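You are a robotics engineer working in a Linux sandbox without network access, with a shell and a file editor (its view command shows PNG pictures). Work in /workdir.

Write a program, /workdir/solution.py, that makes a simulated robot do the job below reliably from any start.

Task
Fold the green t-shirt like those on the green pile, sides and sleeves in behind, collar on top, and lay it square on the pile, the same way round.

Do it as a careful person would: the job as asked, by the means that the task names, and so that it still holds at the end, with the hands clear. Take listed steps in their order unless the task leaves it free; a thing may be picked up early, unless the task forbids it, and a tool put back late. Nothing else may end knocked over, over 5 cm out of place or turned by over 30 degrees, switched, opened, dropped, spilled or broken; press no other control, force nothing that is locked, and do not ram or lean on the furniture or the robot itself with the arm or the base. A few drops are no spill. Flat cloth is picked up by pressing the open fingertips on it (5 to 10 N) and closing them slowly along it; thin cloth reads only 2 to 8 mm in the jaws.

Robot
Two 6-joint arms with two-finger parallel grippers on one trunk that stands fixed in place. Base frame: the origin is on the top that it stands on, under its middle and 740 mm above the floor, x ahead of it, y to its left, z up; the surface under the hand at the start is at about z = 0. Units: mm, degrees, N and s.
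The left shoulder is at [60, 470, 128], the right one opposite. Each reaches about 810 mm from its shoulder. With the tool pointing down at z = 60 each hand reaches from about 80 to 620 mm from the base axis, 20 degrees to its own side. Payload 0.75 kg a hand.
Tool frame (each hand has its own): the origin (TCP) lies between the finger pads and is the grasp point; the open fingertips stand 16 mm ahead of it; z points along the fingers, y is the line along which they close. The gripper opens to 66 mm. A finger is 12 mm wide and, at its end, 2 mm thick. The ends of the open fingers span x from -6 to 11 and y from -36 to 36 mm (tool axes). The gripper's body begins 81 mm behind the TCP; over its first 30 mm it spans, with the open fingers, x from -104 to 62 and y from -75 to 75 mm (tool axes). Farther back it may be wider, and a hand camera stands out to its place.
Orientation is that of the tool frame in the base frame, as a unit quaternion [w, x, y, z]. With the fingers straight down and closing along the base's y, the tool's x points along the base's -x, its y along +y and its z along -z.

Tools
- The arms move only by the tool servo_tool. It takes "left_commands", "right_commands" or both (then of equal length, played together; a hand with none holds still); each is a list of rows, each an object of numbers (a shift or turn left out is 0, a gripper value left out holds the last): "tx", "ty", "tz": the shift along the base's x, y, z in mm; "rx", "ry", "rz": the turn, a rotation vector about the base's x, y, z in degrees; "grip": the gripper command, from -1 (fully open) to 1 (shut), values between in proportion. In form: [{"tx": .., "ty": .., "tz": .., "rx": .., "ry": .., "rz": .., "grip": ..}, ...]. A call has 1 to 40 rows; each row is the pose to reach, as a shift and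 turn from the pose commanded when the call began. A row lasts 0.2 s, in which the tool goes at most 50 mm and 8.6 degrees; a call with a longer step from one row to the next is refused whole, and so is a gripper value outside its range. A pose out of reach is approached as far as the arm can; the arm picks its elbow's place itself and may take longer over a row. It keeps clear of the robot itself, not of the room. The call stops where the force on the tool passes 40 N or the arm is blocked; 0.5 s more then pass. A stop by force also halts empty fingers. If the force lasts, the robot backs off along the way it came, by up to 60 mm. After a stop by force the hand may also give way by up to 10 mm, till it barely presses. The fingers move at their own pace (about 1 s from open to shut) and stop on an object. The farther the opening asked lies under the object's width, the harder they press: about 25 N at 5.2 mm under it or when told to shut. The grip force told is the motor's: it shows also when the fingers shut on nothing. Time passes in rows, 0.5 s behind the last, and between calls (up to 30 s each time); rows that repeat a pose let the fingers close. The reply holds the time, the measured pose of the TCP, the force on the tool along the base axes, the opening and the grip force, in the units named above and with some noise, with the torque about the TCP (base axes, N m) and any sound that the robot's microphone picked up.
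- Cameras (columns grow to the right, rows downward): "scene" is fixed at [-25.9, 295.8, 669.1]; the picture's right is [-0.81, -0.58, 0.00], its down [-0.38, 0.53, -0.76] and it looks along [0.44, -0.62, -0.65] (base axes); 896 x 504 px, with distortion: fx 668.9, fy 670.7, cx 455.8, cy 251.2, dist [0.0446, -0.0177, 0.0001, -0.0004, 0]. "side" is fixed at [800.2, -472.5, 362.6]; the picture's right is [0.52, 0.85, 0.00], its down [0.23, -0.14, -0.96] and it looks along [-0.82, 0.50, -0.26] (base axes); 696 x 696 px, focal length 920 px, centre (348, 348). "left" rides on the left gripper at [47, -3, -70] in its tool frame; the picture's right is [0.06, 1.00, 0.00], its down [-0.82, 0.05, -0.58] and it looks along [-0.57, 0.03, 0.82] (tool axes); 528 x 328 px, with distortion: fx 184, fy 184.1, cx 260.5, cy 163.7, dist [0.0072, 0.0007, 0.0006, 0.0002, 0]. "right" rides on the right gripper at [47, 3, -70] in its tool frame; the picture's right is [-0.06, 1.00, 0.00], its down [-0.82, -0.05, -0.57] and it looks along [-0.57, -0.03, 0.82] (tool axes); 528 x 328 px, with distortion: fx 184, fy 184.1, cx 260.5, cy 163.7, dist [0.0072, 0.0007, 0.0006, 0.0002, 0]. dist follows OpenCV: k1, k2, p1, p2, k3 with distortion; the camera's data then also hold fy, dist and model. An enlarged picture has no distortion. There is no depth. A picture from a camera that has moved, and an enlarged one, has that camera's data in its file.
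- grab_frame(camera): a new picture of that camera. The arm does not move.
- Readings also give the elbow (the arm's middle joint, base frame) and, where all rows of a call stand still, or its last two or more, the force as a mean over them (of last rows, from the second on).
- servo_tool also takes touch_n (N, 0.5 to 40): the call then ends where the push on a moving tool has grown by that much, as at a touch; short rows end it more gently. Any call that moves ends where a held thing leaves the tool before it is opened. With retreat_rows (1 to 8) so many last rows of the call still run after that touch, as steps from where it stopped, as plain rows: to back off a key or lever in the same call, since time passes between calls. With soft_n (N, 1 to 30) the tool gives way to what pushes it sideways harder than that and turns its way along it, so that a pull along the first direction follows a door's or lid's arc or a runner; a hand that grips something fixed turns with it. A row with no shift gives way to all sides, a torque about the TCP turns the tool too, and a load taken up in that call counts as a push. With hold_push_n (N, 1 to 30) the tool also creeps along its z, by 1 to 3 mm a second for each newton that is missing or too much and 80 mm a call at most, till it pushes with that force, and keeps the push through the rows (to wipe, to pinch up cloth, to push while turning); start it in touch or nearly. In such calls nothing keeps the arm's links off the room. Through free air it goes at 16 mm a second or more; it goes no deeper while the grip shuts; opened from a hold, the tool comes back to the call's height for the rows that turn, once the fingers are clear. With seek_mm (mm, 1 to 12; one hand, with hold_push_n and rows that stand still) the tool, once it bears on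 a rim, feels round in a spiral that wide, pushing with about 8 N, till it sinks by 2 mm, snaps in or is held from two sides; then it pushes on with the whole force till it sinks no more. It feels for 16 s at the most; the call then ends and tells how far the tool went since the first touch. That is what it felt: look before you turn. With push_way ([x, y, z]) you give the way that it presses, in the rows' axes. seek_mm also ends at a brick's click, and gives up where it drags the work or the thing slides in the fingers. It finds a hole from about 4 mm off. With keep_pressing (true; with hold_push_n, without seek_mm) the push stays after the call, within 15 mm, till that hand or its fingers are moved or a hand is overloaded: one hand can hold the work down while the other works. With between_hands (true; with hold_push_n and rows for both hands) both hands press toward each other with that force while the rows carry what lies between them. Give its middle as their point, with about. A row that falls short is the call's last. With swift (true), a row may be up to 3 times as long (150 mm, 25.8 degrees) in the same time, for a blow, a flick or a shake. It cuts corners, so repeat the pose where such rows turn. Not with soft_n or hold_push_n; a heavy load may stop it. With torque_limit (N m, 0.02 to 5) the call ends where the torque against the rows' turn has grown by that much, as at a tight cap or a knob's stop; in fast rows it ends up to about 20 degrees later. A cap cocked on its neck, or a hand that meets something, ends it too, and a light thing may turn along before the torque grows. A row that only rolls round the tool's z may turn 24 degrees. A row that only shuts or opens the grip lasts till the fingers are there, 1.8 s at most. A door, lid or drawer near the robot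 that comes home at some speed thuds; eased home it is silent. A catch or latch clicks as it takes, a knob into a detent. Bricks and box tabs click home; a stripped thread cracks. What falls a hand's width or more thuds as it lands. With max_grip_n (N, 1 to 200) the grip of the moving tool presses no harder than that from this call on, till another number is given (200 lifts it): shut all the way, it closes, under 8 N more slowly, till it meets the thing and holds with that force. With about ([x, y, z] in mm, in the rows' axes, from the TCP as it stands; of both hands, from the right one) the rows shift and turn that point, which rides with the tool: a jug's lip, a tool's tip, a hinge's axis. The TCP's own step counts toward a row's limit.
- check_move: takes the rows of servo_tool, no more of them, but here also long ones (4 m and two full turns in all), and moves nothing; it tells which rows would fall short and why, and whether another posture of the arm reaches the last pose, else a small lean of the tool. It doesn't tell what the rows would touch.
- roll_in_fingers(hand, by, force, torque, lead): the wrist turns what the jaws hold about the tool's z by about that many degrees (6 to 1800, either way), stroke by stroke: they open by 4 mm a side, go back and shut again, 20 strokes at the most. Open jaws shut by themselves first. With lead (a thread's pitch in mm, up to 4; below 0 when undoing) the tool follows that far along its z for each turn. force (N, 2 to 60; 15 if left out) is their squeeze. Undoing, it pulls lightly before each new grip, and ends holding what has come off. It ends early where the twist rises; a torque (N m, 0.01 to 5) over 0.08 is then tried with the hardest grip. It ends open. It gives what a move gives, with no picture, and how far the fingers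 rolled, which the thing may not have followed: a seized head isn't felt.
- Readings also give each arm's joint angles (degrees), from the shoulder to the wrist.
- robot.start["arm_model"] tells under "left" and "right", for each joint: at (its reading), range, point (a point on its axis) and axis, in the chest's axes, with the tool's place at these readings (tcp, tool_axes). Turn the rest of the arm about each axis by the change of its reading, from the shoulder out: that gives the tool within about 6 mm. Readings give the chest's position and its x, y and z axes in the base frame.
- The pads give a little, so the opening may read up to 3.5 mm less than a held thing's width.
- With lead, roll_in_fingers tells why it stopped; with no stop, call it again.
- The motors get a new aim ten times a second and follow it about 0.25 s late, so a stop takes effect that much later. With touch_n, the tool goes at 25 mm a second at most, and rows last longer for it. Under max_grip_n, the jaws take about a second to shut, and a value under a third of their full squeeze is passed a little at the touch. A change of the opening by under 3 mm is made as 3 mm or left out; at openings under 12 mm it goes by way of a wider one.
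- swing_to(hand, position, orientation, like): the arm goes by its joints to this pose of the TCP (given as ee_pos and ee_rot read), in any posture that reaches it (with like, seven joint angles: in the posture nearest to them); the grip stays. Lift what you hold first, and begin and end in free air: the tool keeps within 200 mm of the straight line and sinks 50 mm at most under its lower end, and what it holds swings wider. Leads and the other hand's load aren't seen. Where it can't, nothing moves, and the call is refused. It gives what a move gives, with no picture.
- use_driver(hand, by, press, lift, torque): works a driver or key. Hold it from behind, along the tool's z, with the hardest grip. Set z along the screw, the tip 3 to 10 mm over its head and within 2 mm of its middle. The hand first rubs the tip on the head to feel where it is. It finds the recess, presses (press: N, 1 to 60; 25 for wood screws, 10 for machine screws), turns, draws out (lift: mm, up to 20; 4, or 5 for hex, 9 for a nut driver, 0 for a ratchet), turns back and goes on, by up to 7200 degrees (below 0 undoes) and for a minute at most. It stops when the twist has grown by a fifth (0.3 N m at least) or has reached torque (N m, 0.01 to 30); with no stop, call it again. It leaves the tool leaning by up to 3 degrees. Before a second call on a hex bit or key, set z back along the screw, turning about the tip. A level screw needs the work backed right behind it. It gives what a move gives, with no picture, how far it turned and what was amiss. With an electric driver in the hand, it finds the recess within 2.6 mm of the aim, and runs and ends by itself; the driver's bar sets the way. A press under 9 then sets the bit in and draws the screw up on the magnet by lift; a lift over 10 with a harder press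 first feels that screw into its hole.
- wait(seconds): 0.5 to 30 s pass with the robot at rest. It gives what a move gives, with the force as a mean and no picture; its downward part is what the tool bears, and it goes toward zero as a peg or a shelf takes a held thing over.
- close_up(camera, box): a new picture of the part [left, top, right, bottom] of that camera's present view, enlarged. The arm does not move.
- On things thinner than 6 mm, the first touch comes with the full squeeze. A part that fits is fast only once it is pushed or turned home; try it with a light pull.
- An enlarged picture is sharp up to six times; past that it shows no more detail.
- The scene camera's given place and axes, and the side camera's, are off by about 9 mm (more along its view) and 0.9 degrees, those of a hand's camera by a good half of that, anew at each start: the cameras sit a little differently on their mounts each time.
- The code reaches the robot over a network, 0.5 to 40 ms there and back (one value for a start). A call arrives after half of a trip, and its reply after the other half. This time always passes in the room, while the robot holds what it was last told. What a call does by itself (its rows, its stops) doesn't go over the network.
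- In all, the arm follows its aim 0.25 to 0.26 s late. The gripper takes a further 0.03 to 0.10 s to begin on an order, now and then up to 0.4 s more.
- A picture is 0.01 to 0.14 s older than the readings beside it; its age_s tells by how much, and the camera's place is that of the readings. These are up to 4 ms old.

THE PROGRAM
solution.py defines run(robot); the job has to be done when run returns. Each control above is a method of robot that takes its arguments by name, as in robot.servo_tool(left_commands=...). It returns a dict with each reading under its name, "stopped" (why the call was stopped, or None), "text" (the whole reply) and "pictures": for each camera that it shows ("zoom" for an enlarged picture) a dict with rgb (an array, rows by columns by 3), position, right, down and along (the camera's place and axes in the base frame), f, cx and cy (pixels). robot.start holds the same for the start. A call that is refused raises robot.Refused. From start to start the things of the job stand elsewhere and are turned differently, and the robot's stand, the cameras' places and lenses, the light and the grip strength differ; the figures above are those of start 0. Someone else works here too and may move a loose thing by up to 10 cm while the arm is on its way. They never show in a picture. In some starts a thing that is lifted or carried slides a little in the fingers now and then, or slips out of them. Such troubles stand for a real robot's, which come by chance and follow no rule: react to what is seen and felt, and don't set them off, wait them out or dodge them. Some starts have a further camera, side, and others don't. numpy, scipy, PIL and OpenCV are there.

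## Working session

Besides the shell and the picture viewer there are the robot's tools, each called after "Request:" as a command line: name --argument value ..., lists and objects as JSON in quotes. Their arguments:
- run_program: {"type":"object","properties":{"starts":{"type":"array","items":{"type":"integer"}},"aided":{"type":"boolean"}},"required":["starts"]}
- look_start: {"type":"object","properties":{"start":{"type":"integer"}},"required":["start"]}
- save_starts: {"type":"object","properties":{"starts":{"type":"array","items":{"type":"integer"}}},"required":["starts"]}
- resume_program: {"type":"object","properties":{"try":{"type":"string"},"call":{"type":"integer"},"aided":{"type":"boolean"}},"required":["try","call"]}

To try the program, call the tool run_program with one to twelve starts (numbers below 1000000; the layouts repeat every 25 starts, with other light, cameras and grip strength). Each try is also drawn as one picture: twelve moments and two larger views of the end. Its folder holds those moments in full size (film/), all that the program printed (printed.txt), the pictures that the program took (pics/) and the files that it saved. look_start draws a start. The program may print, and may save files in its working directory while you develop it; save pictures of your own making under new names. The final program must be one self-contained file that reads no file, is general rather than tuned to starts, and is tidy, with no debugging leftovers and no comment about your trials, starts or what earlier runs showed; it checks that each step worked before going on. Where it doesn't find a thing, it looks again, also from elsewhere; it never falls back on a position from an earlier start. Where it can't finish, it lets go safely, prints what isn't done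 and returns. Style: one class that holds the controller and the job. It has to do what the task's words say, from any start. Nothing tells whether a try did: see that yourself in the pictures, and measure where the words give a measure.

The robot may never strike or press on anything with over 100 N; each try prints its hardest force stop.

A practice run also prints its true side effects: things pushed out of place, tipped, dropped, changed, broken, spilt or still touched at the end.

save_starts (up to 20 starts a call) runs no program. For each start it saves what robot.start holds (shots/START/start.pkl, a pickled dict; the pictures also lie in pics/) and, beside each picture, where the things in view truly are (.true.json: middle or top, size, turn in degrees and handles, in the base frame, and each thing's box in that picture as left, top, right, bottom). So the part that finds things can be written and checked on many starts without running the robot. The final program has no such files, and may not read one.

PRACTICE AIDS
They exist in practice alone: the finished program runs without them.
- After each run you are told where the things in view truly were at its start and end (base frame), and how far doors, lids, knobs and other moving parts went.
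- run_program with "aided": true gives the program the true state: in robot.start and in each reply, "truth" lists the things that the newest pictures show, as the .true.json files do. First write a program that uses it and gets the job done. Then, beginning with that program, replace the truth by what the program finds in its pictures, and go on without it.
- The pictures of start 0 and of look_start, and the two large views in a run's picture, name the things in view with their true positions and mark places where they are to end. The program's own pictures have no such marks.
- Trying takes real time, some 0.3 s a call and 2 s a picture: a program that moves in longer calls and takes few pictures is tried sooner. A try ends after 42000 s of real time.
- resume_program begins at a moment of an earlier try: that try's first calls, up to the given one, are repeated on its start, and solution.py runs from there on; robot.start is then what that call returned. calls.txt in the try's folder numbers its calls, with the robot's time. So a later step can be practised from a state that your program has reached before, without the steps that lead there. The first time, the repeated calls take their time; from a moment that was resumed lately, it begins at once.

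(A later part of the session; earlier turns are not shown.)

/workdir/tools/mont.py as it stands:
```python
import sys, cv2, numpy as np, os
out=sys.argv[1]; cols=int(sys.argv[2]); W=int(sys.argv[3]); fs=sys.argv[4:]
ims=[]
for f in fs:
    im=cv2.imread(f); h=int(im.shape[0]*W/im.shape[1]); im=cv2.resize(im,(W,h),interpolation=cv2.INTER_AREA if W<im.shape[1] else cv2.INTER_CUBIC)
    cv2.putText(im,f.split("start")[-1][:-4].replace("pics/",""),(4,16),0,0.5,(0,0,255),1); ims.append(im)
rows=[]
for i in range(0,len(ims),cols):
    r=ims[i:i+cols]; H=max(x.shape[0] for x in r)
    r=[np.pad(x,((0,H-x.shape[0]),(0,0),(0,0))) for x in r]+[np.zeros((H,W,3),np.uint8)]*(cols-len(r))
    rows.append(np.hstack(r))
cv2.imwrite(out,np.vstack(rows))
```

View /workdir/view/j/start215.jpg

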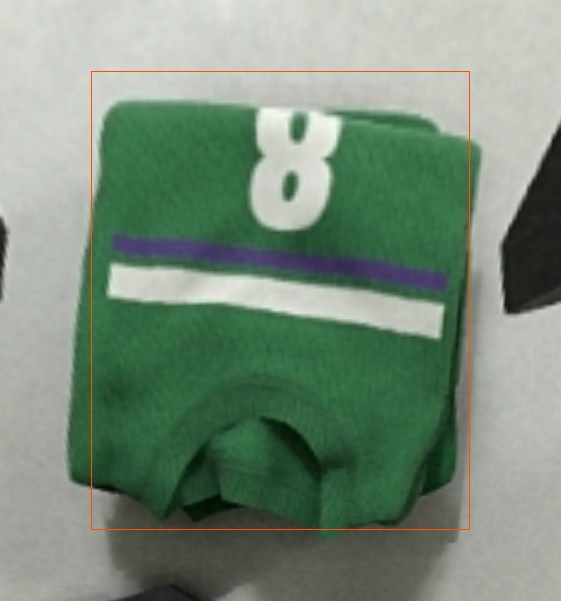

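```bash
cd /workdir && python3 - <<'E'
import cv2,glob
im=cv2.imread('runs/026_start215/film.png'); print(im.shape)
im=cv2.imread(glob.glob('runs/026_start215/film/11*')[0]); print(im.shape)
E
cat tools/replay.py; ls runs/026_start215/pics | tr '\n' ' '; wc -l runs/026_start215/calls.txt; cat src/job.py
```

```text
(1000, 1280, 3)
(400, 640, 3)
# usage: replay.py RUN start... : rectified overview pictures of an unaided try
import sys,glob,json,pickle,os,numpy as np,cv2
exec(open('/workdir/solution.py').read())
class R: pass
def pic(p):
    d=json.load(open(p[:-4]+'.json')); d['rgb']=cv2.imread(p)[...,::-1].copy(); return d
os.system('rm -rf /workdir/view/r; mkdir -p /workdir/view/r')
for n in map(int,sys.argv[2:]):
    d=f'/workdir/runs/{sys.argv[1]}_start{n}'
    r=R(); r.start=pickle.load(open(f'/workdir/shots/{n}/start.pkl','rb'))
    P=[p for p in sorted(glob.glob(d+'/pics/*.png')) if '/000_' not in p]; it=iter(P)
    f=ShirtFolder(r); f.park=lambda *a:None; f.look_from=lambda h,p: f.view_of(h,pic(next(it)))
    f.survey_shirt(); f.find_pile(); rest=list(it)[3:]
    print(n,'top',f.top,'pile',f.pile.middle,f.pile.heading)
    for p in rest[1:]:
        h=p.split('_')[-1][:-4]; v=f.view_of(h,pic(p)); c=f.camera_pose(v)
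        if c[2,3]<250: continue
        z=7 if abs(c[2,3]-370)<15 and h=='right' else 12 if h=='right' else 32 if c[2,3]<362 else 56
        mid=c[:2,3]+[200 if z==7 else 90,0]; b=f.measure(v,mid,0,z)
        if b is None: continue
        print('  ',p[-13:],z,b.middle.round(),b.heading,round(b.length),round(b.width))
        cv2.imwrite(f'/workdir/view/r/start{n}_{p.split("/")[-1][:3]}.jpg',f.plan_view(v,f.grid(b.middle,b.heading+180,250 if z==7 else 150,233 if z==7 else 140,.5),z)[0][...,::-1])
000_left.json 000_left.png 000_right.json 000_right.png 000_scene.json 000_scene.png 000_side.json 000_side.png 005_right.json 005_right.png 008_right.json 008_right.png 012_right.json 012_right.png 015_right.json 015_right.png 019_right.json 019_right.png 024_left.json 024_left.png 028_left.json 028_left.png 031_left.json 031_left.png 035_left.json 035_left.png 040_left.json 040_left.png 043_left.json 043_left.png 047_left.json 047_left.png 050_left.json 050_left.png 054_left.json 054_left.png 065_left.json 065_left.png 070_right.json 070_right.png 081_right.json 081_right.png 084_right.json 084_right.png 088_right.json 088_right.png 089_left.json 089_left.png 092_right.json 092_right.png 093_left.json 093_left.png 109_right.json 109_right.png 118_right.json 118_right.png 123_left.json 123_left.png 134_left.json 134_left.png 138_right.json 138_right.png 141_right.json 141_right.png 142_left.json 142_left.png 168_left.json 168_left.png 181_left.json 181_left.png 154 runs/026_start215/calls.txt

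    def survey_shirt(self):
        """Find the open shirt. Its outline, seen from eight poses, also shows the errors of both arms."""
        tour = {"right": [[-155, 0, 284, 0, 0, 0], [15, -150, 145, 90, 0, 0],
                          [195, 0, 185, 175, 5, 9], [15, -30, 185, -70, 0, 10]],
                "left": [[-155, 100, 284, 0, 0, 0], [15, 150, 145, -90, 0, 0],
                         [135, 100, 135, -170, 10, -17], [15, 70, 185, 80, 0, -20]]}
        self.park(*HANDS)
        for _ in range(3):
            shirt, views = self.spot_shirt(), []
            middle = np.r_[shirt[:2], 0, 0, 0, 0]
            for hand, places in tour.items():
                for place in places:
                    views.append(self.look_from(hand, middle + place))
                    views[-1]["border"] = self.border(views[-1])
                    shirt = self.adjust(views, shirt, (60, 40, 25, 12))
                self.park(hand)
            self.shirt = self.adjust(views, shirt, (8, 5, 5))
            if min(view["matched"] for view in views) >= 60:
                return
            self.errors = {hand: np.zeros(12) for hand in HANDS}
        raise RuntimeError("the views of the open shirt do not agree")

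    def spot_shirt(self):
        """Search the table for the open shirt; gives its rough place."""
        for hand, y in (("right", -100), ("right", -250), ("left", 100)):
            shirt = self.match_shirt(self.look_from(hand, [130, y, 284, 0, 0, 0]))
            if shirt is None:
                self.park(hand)
            elif abs(shirt[2]) > 35:
                raise RuntimeError("the shirt's neck does not point toward the robot")
            else:
                return shirt
        raise RuntimeError("no open green t-shirt was seen")

    def overlook(self, hand):
        """Look over the whole shirt and, while enough of its outline shows, take up any shift of it."""
        view = self.look_from(hand, np.r_[self.on_shirt(-155, 50 + 50 * SIDE[hand]), 284, self.shirt[2], 0, 0])
        view["border"] = self.border(view)
        shirt = self.adjust([view], self.shirt, (20, 10, 6), fit_arms=False)
        if view["matched"] < 70:
            rough = self.match_shirt(view)
            if rough is not None:
                shirt = self.adjust([view], np.r_[rough[:3], self.shirt[3:]], (40, 20, 10, 6), fit_arms=False)
        if view["matched"] >= 70:
            self.shirt = shirt
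        return view

    def on_shirt(self, along, across):
        return self.shirt[:2] + np.array([along, across]) @ self.axes(self.shirt[2])

    def open_area(self, view, grid, heading, height):
        """The grid points that the open shirt covers in a view, with a rim round them."""
        eye = self.camera_pose(view)[:3, 3]
        seen = eye[:2] + (self.outline(self.shirt) - eye[:2]) * (eye[2] - height) / (eye[2] - CLOTH_Z)
        corners = np.int32((seen - grid[0, 0]) @ self.axes(heading).T / STEP)[:, ::-1].copy()
        area = cv2.fillPoly(np.zeros(grid.shape[:2], np.uint8), [corners], 1)
        return cv2.polylines(area, [corners], True, 1, thickness=11) > 0

    def cloth_beyond(self, view, side, line):
        """The shirt's points (along, outward) that lie clearly outside a side's fold line."""
        grid = self.grid(self.shirt[:2], self.shirt[2], 260, 300, STEP)
        cloth = (self.plan_view(view, grid, 6)[1] > 0) & self.open_area(view, grid, self.shirt[2], 6)
        cloth = cv2.morphologyEx(np.uint8(cloth), cv2.MORPH_OPEN, np.ones((7, 7))) > 0
        points = (grid[cloth] - self.shirt[:2]) @ self.axes(self.shirt[2]).T * [1, side]
        return points[points[:, 1] > line + 25]

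    # ------------------------------------------------------------------ folded things

    def patches(self, view, middle, heading, height):
        """The table points of each green patch round a place, but for the shirt while the pile is sought."""
        grid = self.grid(np.asarray(middle, float), heading, 330, 330, STEP)
        green = cv2.morphologyEx(np.uint8(self.plan_view(view, grid, height)[1] > 0), cv2.MORPH_OPEN, np.ones((2, 2)))
        if self.pile is None:
            green[self.open_area(view, grid, heading, height)] = 0
        count, labels = cv2.connectedComponents(cv2.morphologyEx(green, cv2.MORPH_CLOSE, np.ones((25, 3))))
        patches = [grid[(labels == label) & (green > 0)] for label in range(1, count)]
        return [points for points in patches if len(points) * STEP ** 2 > 12000]

    def measure(self, view, middle, heading, height):
        """The box round the folded thing nearest to a place, with the thing's points in the box's axes, or None."""
        patches = self.patches(view, middle, heading, height)
        points = min(patches, key=lambda patch: np.linalg.norm(patch.mean(axis=0) - middle), default=None)
        if points is None or np.linalg.norm(points.mean(axis=0) - middle) > 160:
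            return None

        def area(angle):
            return np.prod(np.ptp(np.percentile(points[::3] @ self.axes(angle).T, [1.5, 98.5], axis=0), axis=0))

        heading = min(heading + np.arange(-44, 45, 4.0), key=area)
        heading = min(heading + np.arange(-3, 3.1, 0.5), key=area)
        box = SimpleNamespace(heading=heading, height=height, view=view, points=points @ self.axes(heading).T)
        near, far = np.sort(box.points[:, 0])[[2, -3]] + [-2, 2]
        right, left = self.extent(box, ACROSS, near + 20, far - 20)
        centre = np.array([near + far, right + left]) / 2
        box.middle, box.length, box.width = centre @ self.axes(heading), far - near, left - right
        box.points -= centre
        return box

    @staticmethod
    def extent(box, axis, start, end):
        """Where the thing in a box begins and ends along one axis, over a stretch of the other."""
        stations = np.arange(start, end + 1, 4)
        cuts = [box.points[abs(box.points[:, 1 - axis] - station) < 2, axis] for station in stations]
        ends = [(cut.min() - 0.5, cut.max() + 0.5) for cut in cuts if len(cut)]
        return np.median(ends, axis=0) if ends else np.zeros(2)

    def sides_of(self, box, start, end):
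        """A thing's right and left side over a stretch, each as the hand on that side sees it from close above."""
        sides = dict(zip(("right", "left"), self.extent(box, ACROSS, start, end)))
        spots = {hand: self.on_box(box, (start + end) / 2, across) for hand, across in sides.items()}
        self.go({hand: [np.r_[spot, z, box.heading, 0, 0] for z in (110, 58)] for hand, spot in spots.items()},
                grips=dict.fromkeys(HANDS, OPENING))
        self.state = self.robot.wait(seconds=0.5)
        for hand, spot in spots.items():
            grid = self.grid(spot, box.heading, (end - start) / 2, 30, 1.0)
            cloth = self.plan_view(self.look(hand), grid, box.height)[1] > 0
            beyond = 30.5 - np.median(cloth[:, ::-SIDE[hand]].argmax(axis=1))
            if abs(beyond) < 25:
                sides[hand] += SIDE[hand] * beyond
        return np.array(list(sides.values()))

    def collar_lead(self, box):
        """Above 0 where the collar is at a box's far end: the neck line is hollow between its tips, a fold is not."""
        stations = np.arange(-64, 65, 4)
        ends = np.array([self.extent(box, ALONG, station, station) for station in stations]) * [-1, 1]
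        tips = (ends[stations > 30].max(axis=0) + ends[stations < -30].max(axis=0)) / 2
        hollows = np.clip(tips - ends[abs(stations) <= 40], 0, None)
        near, far = np.ma.masked_greater(hollows, 25).mean(axis=0).filled(0)
        return far - near

    def on_box(self, box, along, across):
        return box.middle + np.array([along, across]) @ self.axes(box.heading)

    def inspect(self, hand, middle, heading, height, what):
        """Measure a folded thing from above, following it if it is not where it was thought."""
        for shift in (0, 0, 0, SIDE[hand] * 100, 0, -SIDE[hand] * 100, 0):
            spot = middle + shift * self.way(heading + 90)
            place = np.r_[spot - 48 * self.way(heading), 235 + height, heading, -10 * self.way(heading)]
            box = self.measure(self.look_from(hand, place), spot, heading, height)
            if box is not None:
                if not shift and np.linalg.norm(box.middle - middle) < 25 and abs(box.heading - heading) < 12:
                    return box
                middle, heading = box.middle, box.heading
        raise RuntimeError(f"the {what} was not found")

    def top_of(self, box):
        """A thing's height, from the level at which a second view of its print agrees best with the first."""
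        place = np.r_[self.on_box(box, 45, -80), 235 + box.height, box.heading, -10 * self.way(box.heading)]
        views = box.view, self.look_from("left", place)
        grid = self.grid(box.middle, box.heading, 0.42 * box.length, 0.42 * box.width, STEP)

        def likeness(height):
            (first, seen), (second, also_seen) = (self.plan_view(view, grid, height) for view in views)
            both = cv2.erode(np.uint8((seen != 0) & (also_seen != 0)), np.ones((5, 5))) > 0
            return np.corrcoef(first[both].sum(axis=1), second[both].sum(axis=1))[0, 1] if both.sum() > 500 else -1

        return max(np.arange(10.0, 130.0, 2.0), key=likeness) + 5

    def find_pile(self):
        """Find the green patch that is not the open shirt, and measure it and its height."""
        for place in ([200, 300, 260, 0, 0, 0], [230, 150, 260, 0, 0, 0], [300, 400, 260, 0, 0, 0]):
            patches = self.patches(self.look_from("left", place), [330, 250], 0, 30)
            if patches:
                pile = self.inspect("left", max(patches, key=len).mean(axis=0), 0.0, 30, "pile")
                self.top = self.top_of(pile)
                self.pile = self.measure(pile.view, pile.middle, pile.heading, self.top - 10) or pile
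                if self.collar_lead(self.pile) > 4:
                    raise RuntimeError("the pile's collars point away from the robot")
                return
        raise RuntimeError("no green pile was seen")

    # ------------------------------------------------------------------ grips

    def pinch(self, spots, opening):
        """Pinch an edge. A spot is (the inner finger's point, the heading over the edge, yaw, lean)."""
        def place(hand, width, above=0):
            point, outward, yaw, lean = spots[hand]
            return np.r_[point + self.way(outward) * max(width, 6) / 2, 6 + above, yaw, lean]

        return self.shut(place, spots, opening, 5)

    def clamp(self, spots):
        """Take all layers of an edge: the inner finger pins them while the outer one sweeps along the table."""
        def place(hand, width, above=0):
            point, outward, yaw = spots[hand]
            half = max(width, 6) / 2
            tilt = np.arcsin(min(3 / half, 0.42))
            return np.r_[point + self.way(outward) * half * np.cos(tilt), above + 10 - half * np.sin(tilt),
                         yaw, -self.way(outward) * np.degrees(tilt)]

        return self.shut(place, spots, 62, 10)

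    def shut(self, place, hands, opening, count):
        """Come down on the cloth and close along it."""
        widths = [opening] * 3 + list(np.linspace(opening, 0, count + 1)[1:]) + [0, 0]
        self.go({hand: [place(hand, opening, 80), place(hand, opening, 26)] for hand in hands},
                grips=dict.fromkeys(hands, opening))
        done = (self.move({hand: [place(hand, opening)] for hand in hands}, speed=15)
                and self.play({hand: [place(hand, width) for width in widths] for hand in hands},
                              dict.fromkeys(hands, widths), hold_push_n=7, push_way=[0, 0, -1]))
        for hand in hands:
            self.aim[hand][2, 3] = self.reading(hand)[2, 3] - 8 * done
            self.taken[hand] = self.aimed(hand) * [1, 1, 0, 1, 1, 1] + [0, 0, 6, 0, 0, 0]
        return done

    def holds(self, least):
        """Whether each hand that has shut has at least this much cloth in its jaws."""
        return all(least <= self.state[hand + "_width"] < 14 for hand in self.taken)

    def carry(self, steps, speed):
        """Take the held cloth through steps of one place a hand."""
        return self.go({hand: [step[hand] for step in steps] for hand in self.taken}, speed=speed, free=False)

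    def let_go(self, shift):
        """Open on the spot and draw the fingers off along the way that the held edge has to fall."""
        ends, self.taken = {hand: self.aimed(hand) for hand in self.taken}, {}
        self.play({hand: [end] * 3 + [self.reachable(hand, end + np.r_[shift * share, 0, 0, 0], 2)
< truncated lines 244-267 >
...reshape(-1, 2)
        cuff = half[CUFF_TOP] + 0.43 * (half[CUFF_LOW] - half[CUFF_TOP]) - [0, 20]
        for tries_left in range(4, -1, -1):
            outside = self.cloth_beyond(self.overlook(hand), side, line)
            if len(outside) * STEP ** 2 < 300:
                return
            if not tries_left:
                raise RuntimeError(f"the {hand} side does not stay folded")
            if np.linalg.norm(outside - cuff, axis=1).min() < 5:
                self.swing_over(hand, *cuff, line)
            else:
                along, across = outside[outside[:, 1] > outside[:, 1].max() - 10].mean(axis=0)
                self.swing_over(hand, min(along, half[HEM, 0] - 18), across - 14, line)

    def swing_over(self, hand, along, across, line):
        """Pinch the shirt's edge at this point and swing it briskly over a fold line."""
        side, heading = SIDE[hand], self.shirt[2]
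        spot = self.on_shirt(along, side * across), heading + 90 * side, heading, [0, 0]
        if not (self.pinch({hand: spot}, 36) and self.holds(0.8)):
            self.let_go(25 * UP)
            return
        span, lean = 2 * (across - line), {"left": -40, "right": -20}[hand]
        start = self.taken[hand]
        end = self.reachable(hand, np.r_[self.on_shirt(along - 0.055 * span, side * (across - span)), CUFF_DROP[hand],
                                         heading, lean * self.way(heading + 90)], 0)
        last, rows = self.aim[hand][:3, 3], []
        for place, share in zip([*self.arc(start, end, 0.5, 2), end], (0.5, 1, 1)):
            place = np.r_[place[:3], start[3:] + (end[3:] - start[3:]) * share]
            step = self.motor_pose(hand, place)[:3, 3] - last
            place[:3] -= step * max(0, 1 - 147 / max(np.linalg.norm(step), 1))
            last = self.motor_pose(hand, place)[:3, 3]
            rows.append(place)
        self.play({hand: rows}, swift=True)
        self.let_go(np.r_[-12 * side * self.way(heading + 90), 30])

    def fold_sides(self):
        for hand in HANDS:
            self.fold_side(hand)
            if hand == "left":
                self.park(hand)

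    def fold_half(self):
        """Carry the hem in both hands up to the shoulders."""
        for least in (1.5, 1.2, 0.7):
            strip = self.measure(self.overlook("right"), self.shirt[:2], self.shirt[2], 7)
            if strip is None or strip.length < 1.7 * self.pile.length or strip.width > self.pile.width + 60:
                raise RuntimeError("the shirt does not lie in a straight strip")
            if self.carry_hem(strip, least):
                self.let_go(np.r_[-22 * self.way(strip.heading), 16])
                self.go({"left": [[220, 120, 150, -60, 0, 0], PARK["left"]], "right": [[200, -200, 150, 60, 0, 0]]})
                return self.check_packet(self.on_box(strip, -strip.length / 4, 0), strip.heading)
            self.put_back()
            self.park("left")
        raise RuntimeError("the hem could not be held")

    def carry_hem(self, strip, least):
        """Pinch both corners of the hem and bring them over the shoulders; tells whether they stayed in the jaws."""
        heading, neck = strip.heading, -strip.length / 2
        hem = self.extent(strip, ALONG, -16, 16)[1]
        stretches = (neck + 40, neck + 115), (hem - 70, hem - 15)
        self.narrowest = min(np.ptp(self.extent(strip, ACROSS, *stretch)) for stretch in stretches)
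        shoulders, corners = (self.sides_of(strip, *stretch) for stretch in stretches)
        spread, lean = np.ptp(corners) / 2 - 24, {"left": -33, "right": 26}
        self.go({hand: [np.r_[self.on_box(strip, hem - 50, side * 170), 110, heading - 90 * side, 0, -25 * side]]
                 for hand, side in SIDE.items()})
        if not self.pinch({hand: (self.on_box(strip, hem - 14, corners.mean() + side * spread), heading,
                                  heading - 90 * side, lean[hand] * self.way(heading + 90))
                           for hand, side in SIDE.items()}, 38):
            return False
        ends = {hand: np.r_[self.on_box(strip, neck + HEM_SHORT + 20, shoulders.mean() + side * spread), 18,
                            heading - 90 * side, np.array([-12, -25 * side]) @ self.axes(heading)]
                for hand, side in SIDE.items()}
        steps = [dict(zip(HANDS, places))
                 for places in zip(*(self.arc(self.taken[hand], ends[hand], 0.55, 8) for hand in HANDS))]
        return self.carry(steps[:1], 44) and self.holds(least) and self.carry(steps[1:], 44) and self.holds(0.5)

    def check_packet(self, middle, heading):
        """Measure the folded shirt, which has to be about as large as those on the pile."""
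        self.packet = self.inspect("right", middle, heading, 12, "folded shirt")
        if self.packet.width > self.packet.length + 10:
            heading = self.packet.heading - np.copysign(90, self.packet.heading)
            self.packet = self.inspect("right", self.packet.middle, heading, 12, "folded shirt")
        if abs(self.packet.length - self.pile.length) > 55 or abs(self.packet.width - self.pile.width) > 55:
            raise RuntimeError("the folded shirt is not of the pile's size")

    def turn_round(self):
        """Lead the folded shirt by its open end, under the fingertips, till its fold faces the robot."""
        facing, radius = self.packet.heading, 165
        for _ in range(4):
            lead = radius + 50 - self.packet.length / 2
            first, last = self.packet.middle + lead * self.way(facing), WORK_SPOT - lead * self.way(0)
            places = [np.r_[first + (last - first) * share - radius * self.way(heading), 12, heading, 0, 0]
                      for share, heading in zip(np.linspace(0, 1, 13), np.linspace(facing, 182, 13))]
            self.go({"right": [places[0] + np.r_[above * UP, 0, 0, 0] for above in (68, 23)]}, grips={"right": OPENING})
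            self.go({"right": places[:1]}, speed=15)
            self.drag("right", [places[1:]], 3, 44)
            self.rise(["right"], 100)
            self.check_packet(WORK_SPOT, 0.0)
            facing = self.packet.heading + 180 * (self.collar_lead(self.packet) > -2)
            if abs(facing - 180) < 12 and np.linalg.norm(self.packet.middle - WORK_SPOT) < 45:
                return
        raise RuntimeError("the folded shirt did not turn round")

    # ------------------------------------------------------------------ the pile

    def shift_pile(self, pile, y, heading):
        """Slide the pile to this y and heading; gives its new box."""
        for _ in range(3):
            most = 0.25 * abs(y - pile.middle[1])
            turned = pile.heading + np.clip(heading - pile.heading, -most, most)
            pile = self.inspect("left", self.push_pile(pile, y, turned), turned, pile.height, "pile")
            if abs(pile.middle[1] - y) < 15:
                return pile
        raise RuntimeError("the pile does not slide as pushed")

    def push_pile(self, pile, y, heading):
        """Push the pile by a long side with the open left fingers, along an arc; gives the arc's end."""
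        headings = np.linspace(pile.heading, heading, 21)
        steps = [self.way(angle + 90) for angle in (headings[1:] + headings[:-1]) / 2]
        track = np.cumsum([np.zeros(2), *steps], axis=0)
        track = pile.middle + track * (y - pile.middle[1]) / track[-1, 1]
        side = np.sign(pile.middle[1] - y)

        def place(index, gap, height=9):
            outward = side * self.way(headings[index] + 90)
            point = track[index] + outward * (self.pile.width / 2 + gap)
            return np.r_[point, height, headings[index] - 90, -15 * outward]

        stretches = [[place(index, 11 - 2 * side) for index in stretch]
                     for stretch in ([0], range(2, 7, 2), range(8, 15, 2), range(16, 21, 2))]
        self.go({"left": [place(0, 45, 150), place(0, 45, 70)]}, grips={"left": OPENING})
        self.go({"left": [place(0, 45)]}, speed=25)
        # Drawn toward the shoulder, the fingertips tend to climb the pile; pushed away, they would jam on the table.
        if side < 0:
            self.drag("left", stretches, 2, 22)
        else:
            for places in stretches:
                if not self.go({"left": places}, speed=22):
                    break
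        here = self.where("left")
        back = -side * self.way(here[3])
        self.go({"left": [here + np.r_[out * back, up, 0, 0, 0] for out, up in ((30, 20), (42, 145))]})
        return track[-1]

    def lay_on(self, pile):
        """Take the folded shirt by both sides of its open end, let it hang, and lay it collar up on the pile."""
        for more, least in ((0, 5.4), (4, 5.0), (8, 3.0)):
            self.check_packet(self.packet.middle, self.packet.heading)
            if self.carry_packet(self.packet, pile, HOLD_BACK + more, BITE + more, least):
                break
            self.put_back()
            self.park("left")
        else:
            raise RuntimeError("the folded shirt could not be held")
        path = (0, 0), (3, 4), (8, 8), (20, 12), (40, 16), (55, 34), (60, 70)
        self.taken, left = {}, self.way(pile.heading + 90)
        self.go({hand: [self.aimed(hand) + np.r_[side * out * left, up, 0, 0, 0] for out, up in path]
                 for hand, side in SIDE.items()}, grips=dict.fromkeys(HANDS, [12, 24, 36]), free=False)

    def carry_packet(self, packet, pile, back, depth, least):
        """Clamp the folded shirt, hang it over the pile's far end and lay it back; tells whether it stayed held."""
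        station = packet.length / 2 - back
        overhang = np.ptp(self.extent(packet, ACROSS, station - 16, station + 4)) - self.narrowest
        sides = self.sides_of(packet, station - 16, station + 4)
        centre, spread = sides.mean(), np.ptp(sides) / 2 - np.clip(overhang, 0, 10) - depth
        if not (self.clamp({hand: (self.on_box(packet, station, centre + side * spread), packet.heading + 90 * side,
                                   packet.heading) for hand, side in SIDE.items()}) and self.holds(least)):
            return False

        def both(box, along, across, height, roll, lean, low=False):
            return {hand: np.r_[self.on_box(box, along, across + side * (spread + TAUT[low])), height + low * SAG[hand],
                                box.heading - side * roll, -side * lean * self.way(box.heading + 90)]
                    for hand, side in SIDE.items()}

        hang, far, end = self.top + packet.length - back, packet.length / 2, 8 - station
        lift = [both(packet, station - 5, centre, 45, 20, 30)]
        cross = [both(packet, station - 25, centre, 110, 55, 56), both(packet, station - 60, centre, 190, 80, 70),
                 both(packet, station - 60, 60, hang + 32, 90, 72), both(pile, far + 10, 0, hang + 32, 90, 72)]
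        lay = [both(pile, far + 5, -2, hang - 15, 90, 72), both(pile, far - 40, 0, hang - 30, 100, 66),
               both(pile, far - 100, 3, hang - 85, 115, 55),
               both(pile, end + 35, 4, self.top + RELEASE + 38, 138, 38, low=True),
               both(pile, end, 4, self.top + RELEASE, 162, 33, low=True)]
        if not (self.carry(lift, 35) and self.holds(least - 0.4)):
            return False
        if not self.carry(cross, 35) and self.holds(1.0):
            self.carry(cross[-1:], 35)
        if not self.holds(1.0):
            return False
        if not self.carry(lay, 30):
            self.carry(lay[-1:], 30)
        return True

    def smooth(self, pile, along, inner, outer):
        """Press on the top with both hands and stroke outward, from inner to outer, on both sides at once."""
        def both(across, above, moving=False):
            return {hand: [np.r_[self.on_box(pile, along, side * across),
                                 self.top + STROKE + above + moving * SAG[hand],
                                 pile.heading - 90 * side, -side * 35 * self.way(pile.heading + 90)]]
                    for hand, side in SIDE.items()}

        self.go(both(100, 90, moving=True), grips=dict.fromkeys(HANDS, 24))
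        self.go(both(inner, 40))
        for _ in range(2):      # the second move takes out the lag of the first, so that both hands bear alike
            self.go(both(inner, 0), speed=12)
        if outer > inner:
            self.go(both(outer, 0, moving=True), speed=8)
        self.go(both(outer + 6, 85, moving=True))

    def check_stack(self, whole, pile):
        """The stack has to look as the pile did: as much print on top, the collar at the same end, no larger."""
        green = [len(box.points) * STEP ** 2 / (box.length * box.width) for box in (whole, pile)]
        if abs(green[0] - green[1]) > 0.09 or self.collar_lead(whole) > 4:
            raise RuntimeError("the shirt does not lie collar up on the pile")
        if whole.length > pile.length + 25 or whole.width > pile.width + 35:
            raise RuntimeError("the shirt stands out over the pile's edges")

    def stack(self):
        """Slide the pile to where both hands reach over it, lay the shirt on it, and slide it back to its place."""
        self.park("right")
        home = self.inspect("left", self.pile.middle, self.pile.heading, self.top - 10, "pile")
        whole = pile = self.shift_pile(home, *PILE_SPOT)
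        try:
            self.lay_on(pile)
            self.smooth(pile, -62, 48, 74)
            self.smooth(pile, 82, 55, 55)
            self.go({"right": [[300, -150, 200, 90, 0, 10], PARK["right"]]})
            whole = self.inspect("left", pile.middle, pile.heading, self.top + 14, "pile")
            if abs(whole.heading - pile.heading) < 10:      # the top shirt's slant is not that of the pile under it
                whole.heading = pile.heading
        finally:
            if self.taken:
                self.put_back()
            self.park("right")
            whole = self.shift_pile(whole, home.middle[1], home.heading)
        self.check_stack(whole, pile)

    # ------------------------------------------------------------------ the job

    def work(self):
        """Do the steps in their order. Whatever stops one, the hands let go and the rest is told."""
        steps = [("finding the shirt", self.survey_shirt), ("finding the pile", self.find_pile),
                 ("folding in the sides", self.fold_sides), ("folding the shirt in half", self.fold_half),
                 ("turning it round", self.turn_round), ("laying it on the pile", self.stack)]
        for index, (_, step) in enumerate(steps):
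            try:
                step()
            except Exception as error:
                print(f"Stopped: {error}. Not done: {', '.join(name for name, _ in steps[index:])}.")
                if self.taken:
                    self.put_back()
                self.rise(HANDS, 60)
                break
        else:
            print("The shirt lies folded on the pile.")
        self.park(*HANDS)
```

View /workdir/runs/026_start215/film.png

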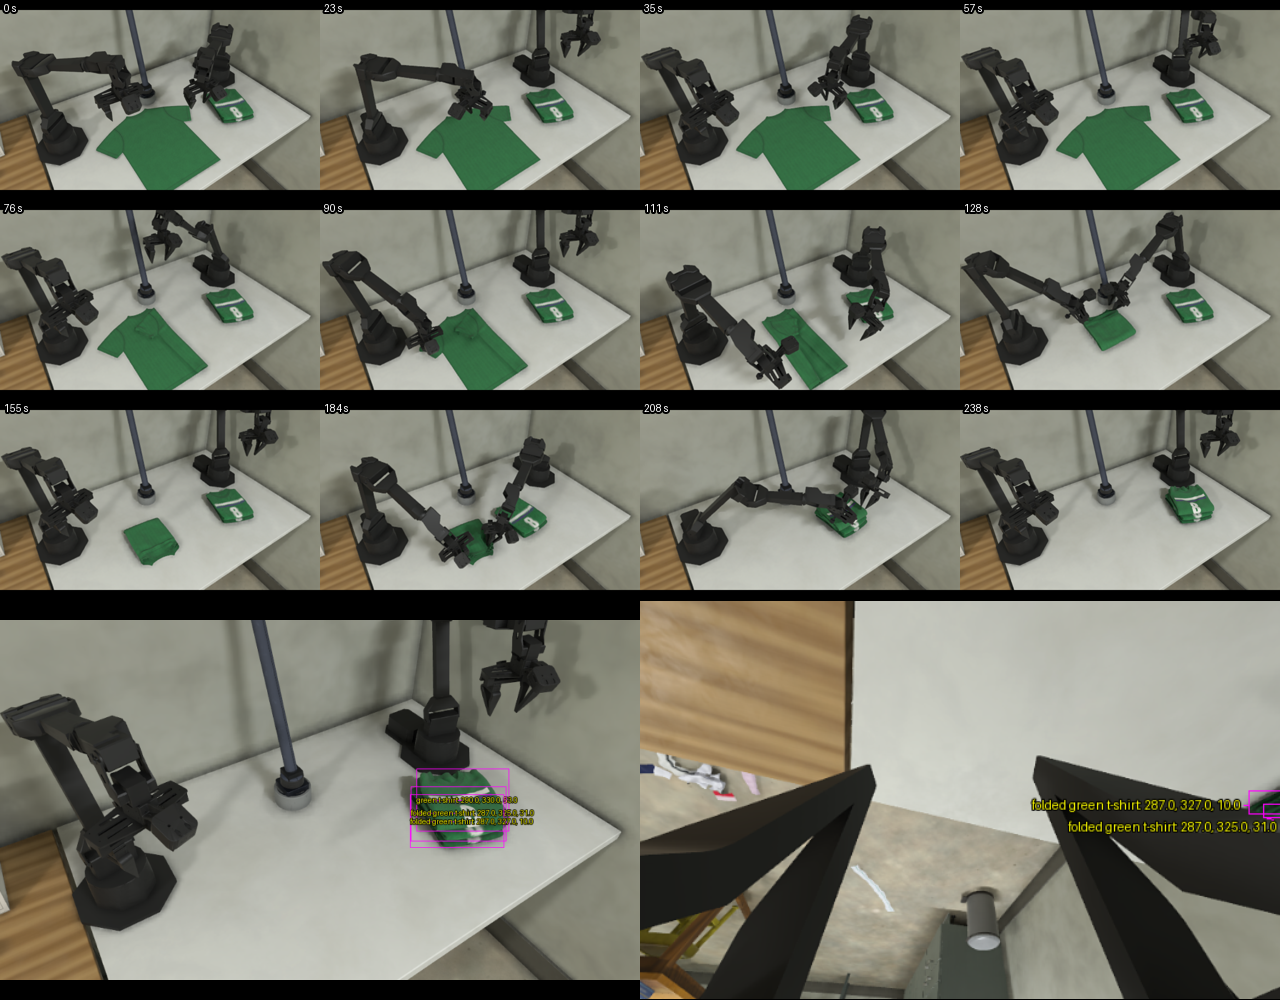

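```bash
cd /workdir && python3 tools/replay.py 026 215 219 && ls view/r && python3 tools/mont.py view/m.jpg 5 340 view/r/*.jpg && python3 - <<'E'
import cv2,glob,numpy as np,os
os.makedirs('view/o',exist_ok=True)
for n in range(213,225):
    im=cv2.imread(sorted(glob.glob(f'runs/026_start{n}/film/11*'))[0])
    g=(im[...,1].astype(int)-im[...,2]>25)&(im[...,1].astype(int)-im[...,0]>12)
    c,l,s,ce=cv2.connectedComponentsWithStats(cv2.morphologyEx(np.uint8(g),cv2.MORPH_CLOSE,np.ones((11,11))))
    k=1+s[1:,4].argmax(); x,y=ce[k]
    cv2.imwrite(f'view/o/start{n}.jpg',cv2.resize(cv2.getRectSubPix(im,(150,120),(float(x),float(y))),(450,360),interpolation=cv2.INTER_CUBIC))
E
python3 tools/mont.py view/m2.jpg 4 420 view/o/*.jpg; cut -c1-200 runs/026_start215/calls.txt | sed -n 105,154p
```

```text
215 top 43.0 pile [294.23442294 323.30112327] -16.0
   084_right.png 7 [ 296. -102.] 0.5 457 180
   109_right.png 12 [ 189. -100.] -1.0 229 189
   118_right.png 12 [ 264. -132.] -5.0 225 190
   /123_left.png 56 [289. 326.] -15.0 209 166
   /134_left.png 32 [275. 144.] 9.5 225 178
   138_right.png 12 [ 263. -132.] -4.5 223 190
   /168_left.png 56 [268. 149.] 2.5 218 190
   /181_left.png 56 [289. 328.] -21.5 218 191
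219 top 43.0 pile [358.41583069 347.90920276] -31.5
   084_right.png 7 [ 293. -101.] 1.0 456 186
   109_right.png 12 [ 183. -102.] 2.0 230 189
   118_right.png 12 [ 252. -131.] -1.0 229 190
   /123_left.png 32 [358. 349.] -33.0 224 179
   /135_left.png 56 [299. 145.] 10.0 207 163
   138_right.png 12 [ 252. -131.] -2.0 229 190
   /168_left.png 56 [299. 148.] 11.5 220 199
   /181_left.png 56 [341. 351.] -34.0 221 198
start215_084.jpg
start215_109.jpg
start215_118.jpg
start215_123.jpg
start215_134.jpg
start215_138.jpg
start215_168.jpg
start215_181.jpg
start219_084.jpg
start219_109.jpg
start219_118.jpg
start219_123.jpg
start219_135.jpg
start219_138.jpg
start219_168.jpg
start219_181.jpg
105 162.2 s servo_tool
106 163.5 s servo_tool
107 164.9 s servo_tool
108 166.2 s servo_tool
109 167.6 s servo_tool
110 170.5 s servo_tool
111 171.6 s wait
112 171.6 s grab_frame
113 173.6 s servo_tool
114 174.6 s wait
115 174.7 s grab_frame
116 177.0 s servo_tool
117 178.1 s wait
118 178.1 s grab_frame
119 178.2 s grab_frame
120 179.3 s servo_tool
121 180.3 s servo_tool
122 184.4 s servo_tool
123 185.6 s servo_tool
124 190.3 s servo_tool
125 193.9 s servo_tool
126 197.2 s servo_tool
127 199.8 s servo_tool
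128 200.8 s servo_tool
129 202.3 s servo_tool
130 203.2 s servo_tool
131 204.6 s servo_tool
132 205.7 s servo_tool
133 207.1 s servo_tool
134 208.1 s servo_tool
135 209.5 s servo_tool
136 210.2 s servo_tool
137 211.3 s servo_tool
138 215.1 s servo_tool
139 218.3 s servo_tool
140 219.3 s wait
141 219.3 s grab_frame
142 220.6 s servo_tool
143 224.0 s servo_tool
144 225.1 s servo_tool
145 226.6 s servo_tool
146 227.6 s servo_tool
147 228.9 s servo_tool
148 230.3 s servo_tool
149 231.4 s servo_tool
150 232.8 s servo_tool
151 235.7 s servo_tool
152 236.7 s wait
153 236.8 s grab_frame
154 238.0 s servo_tool
```

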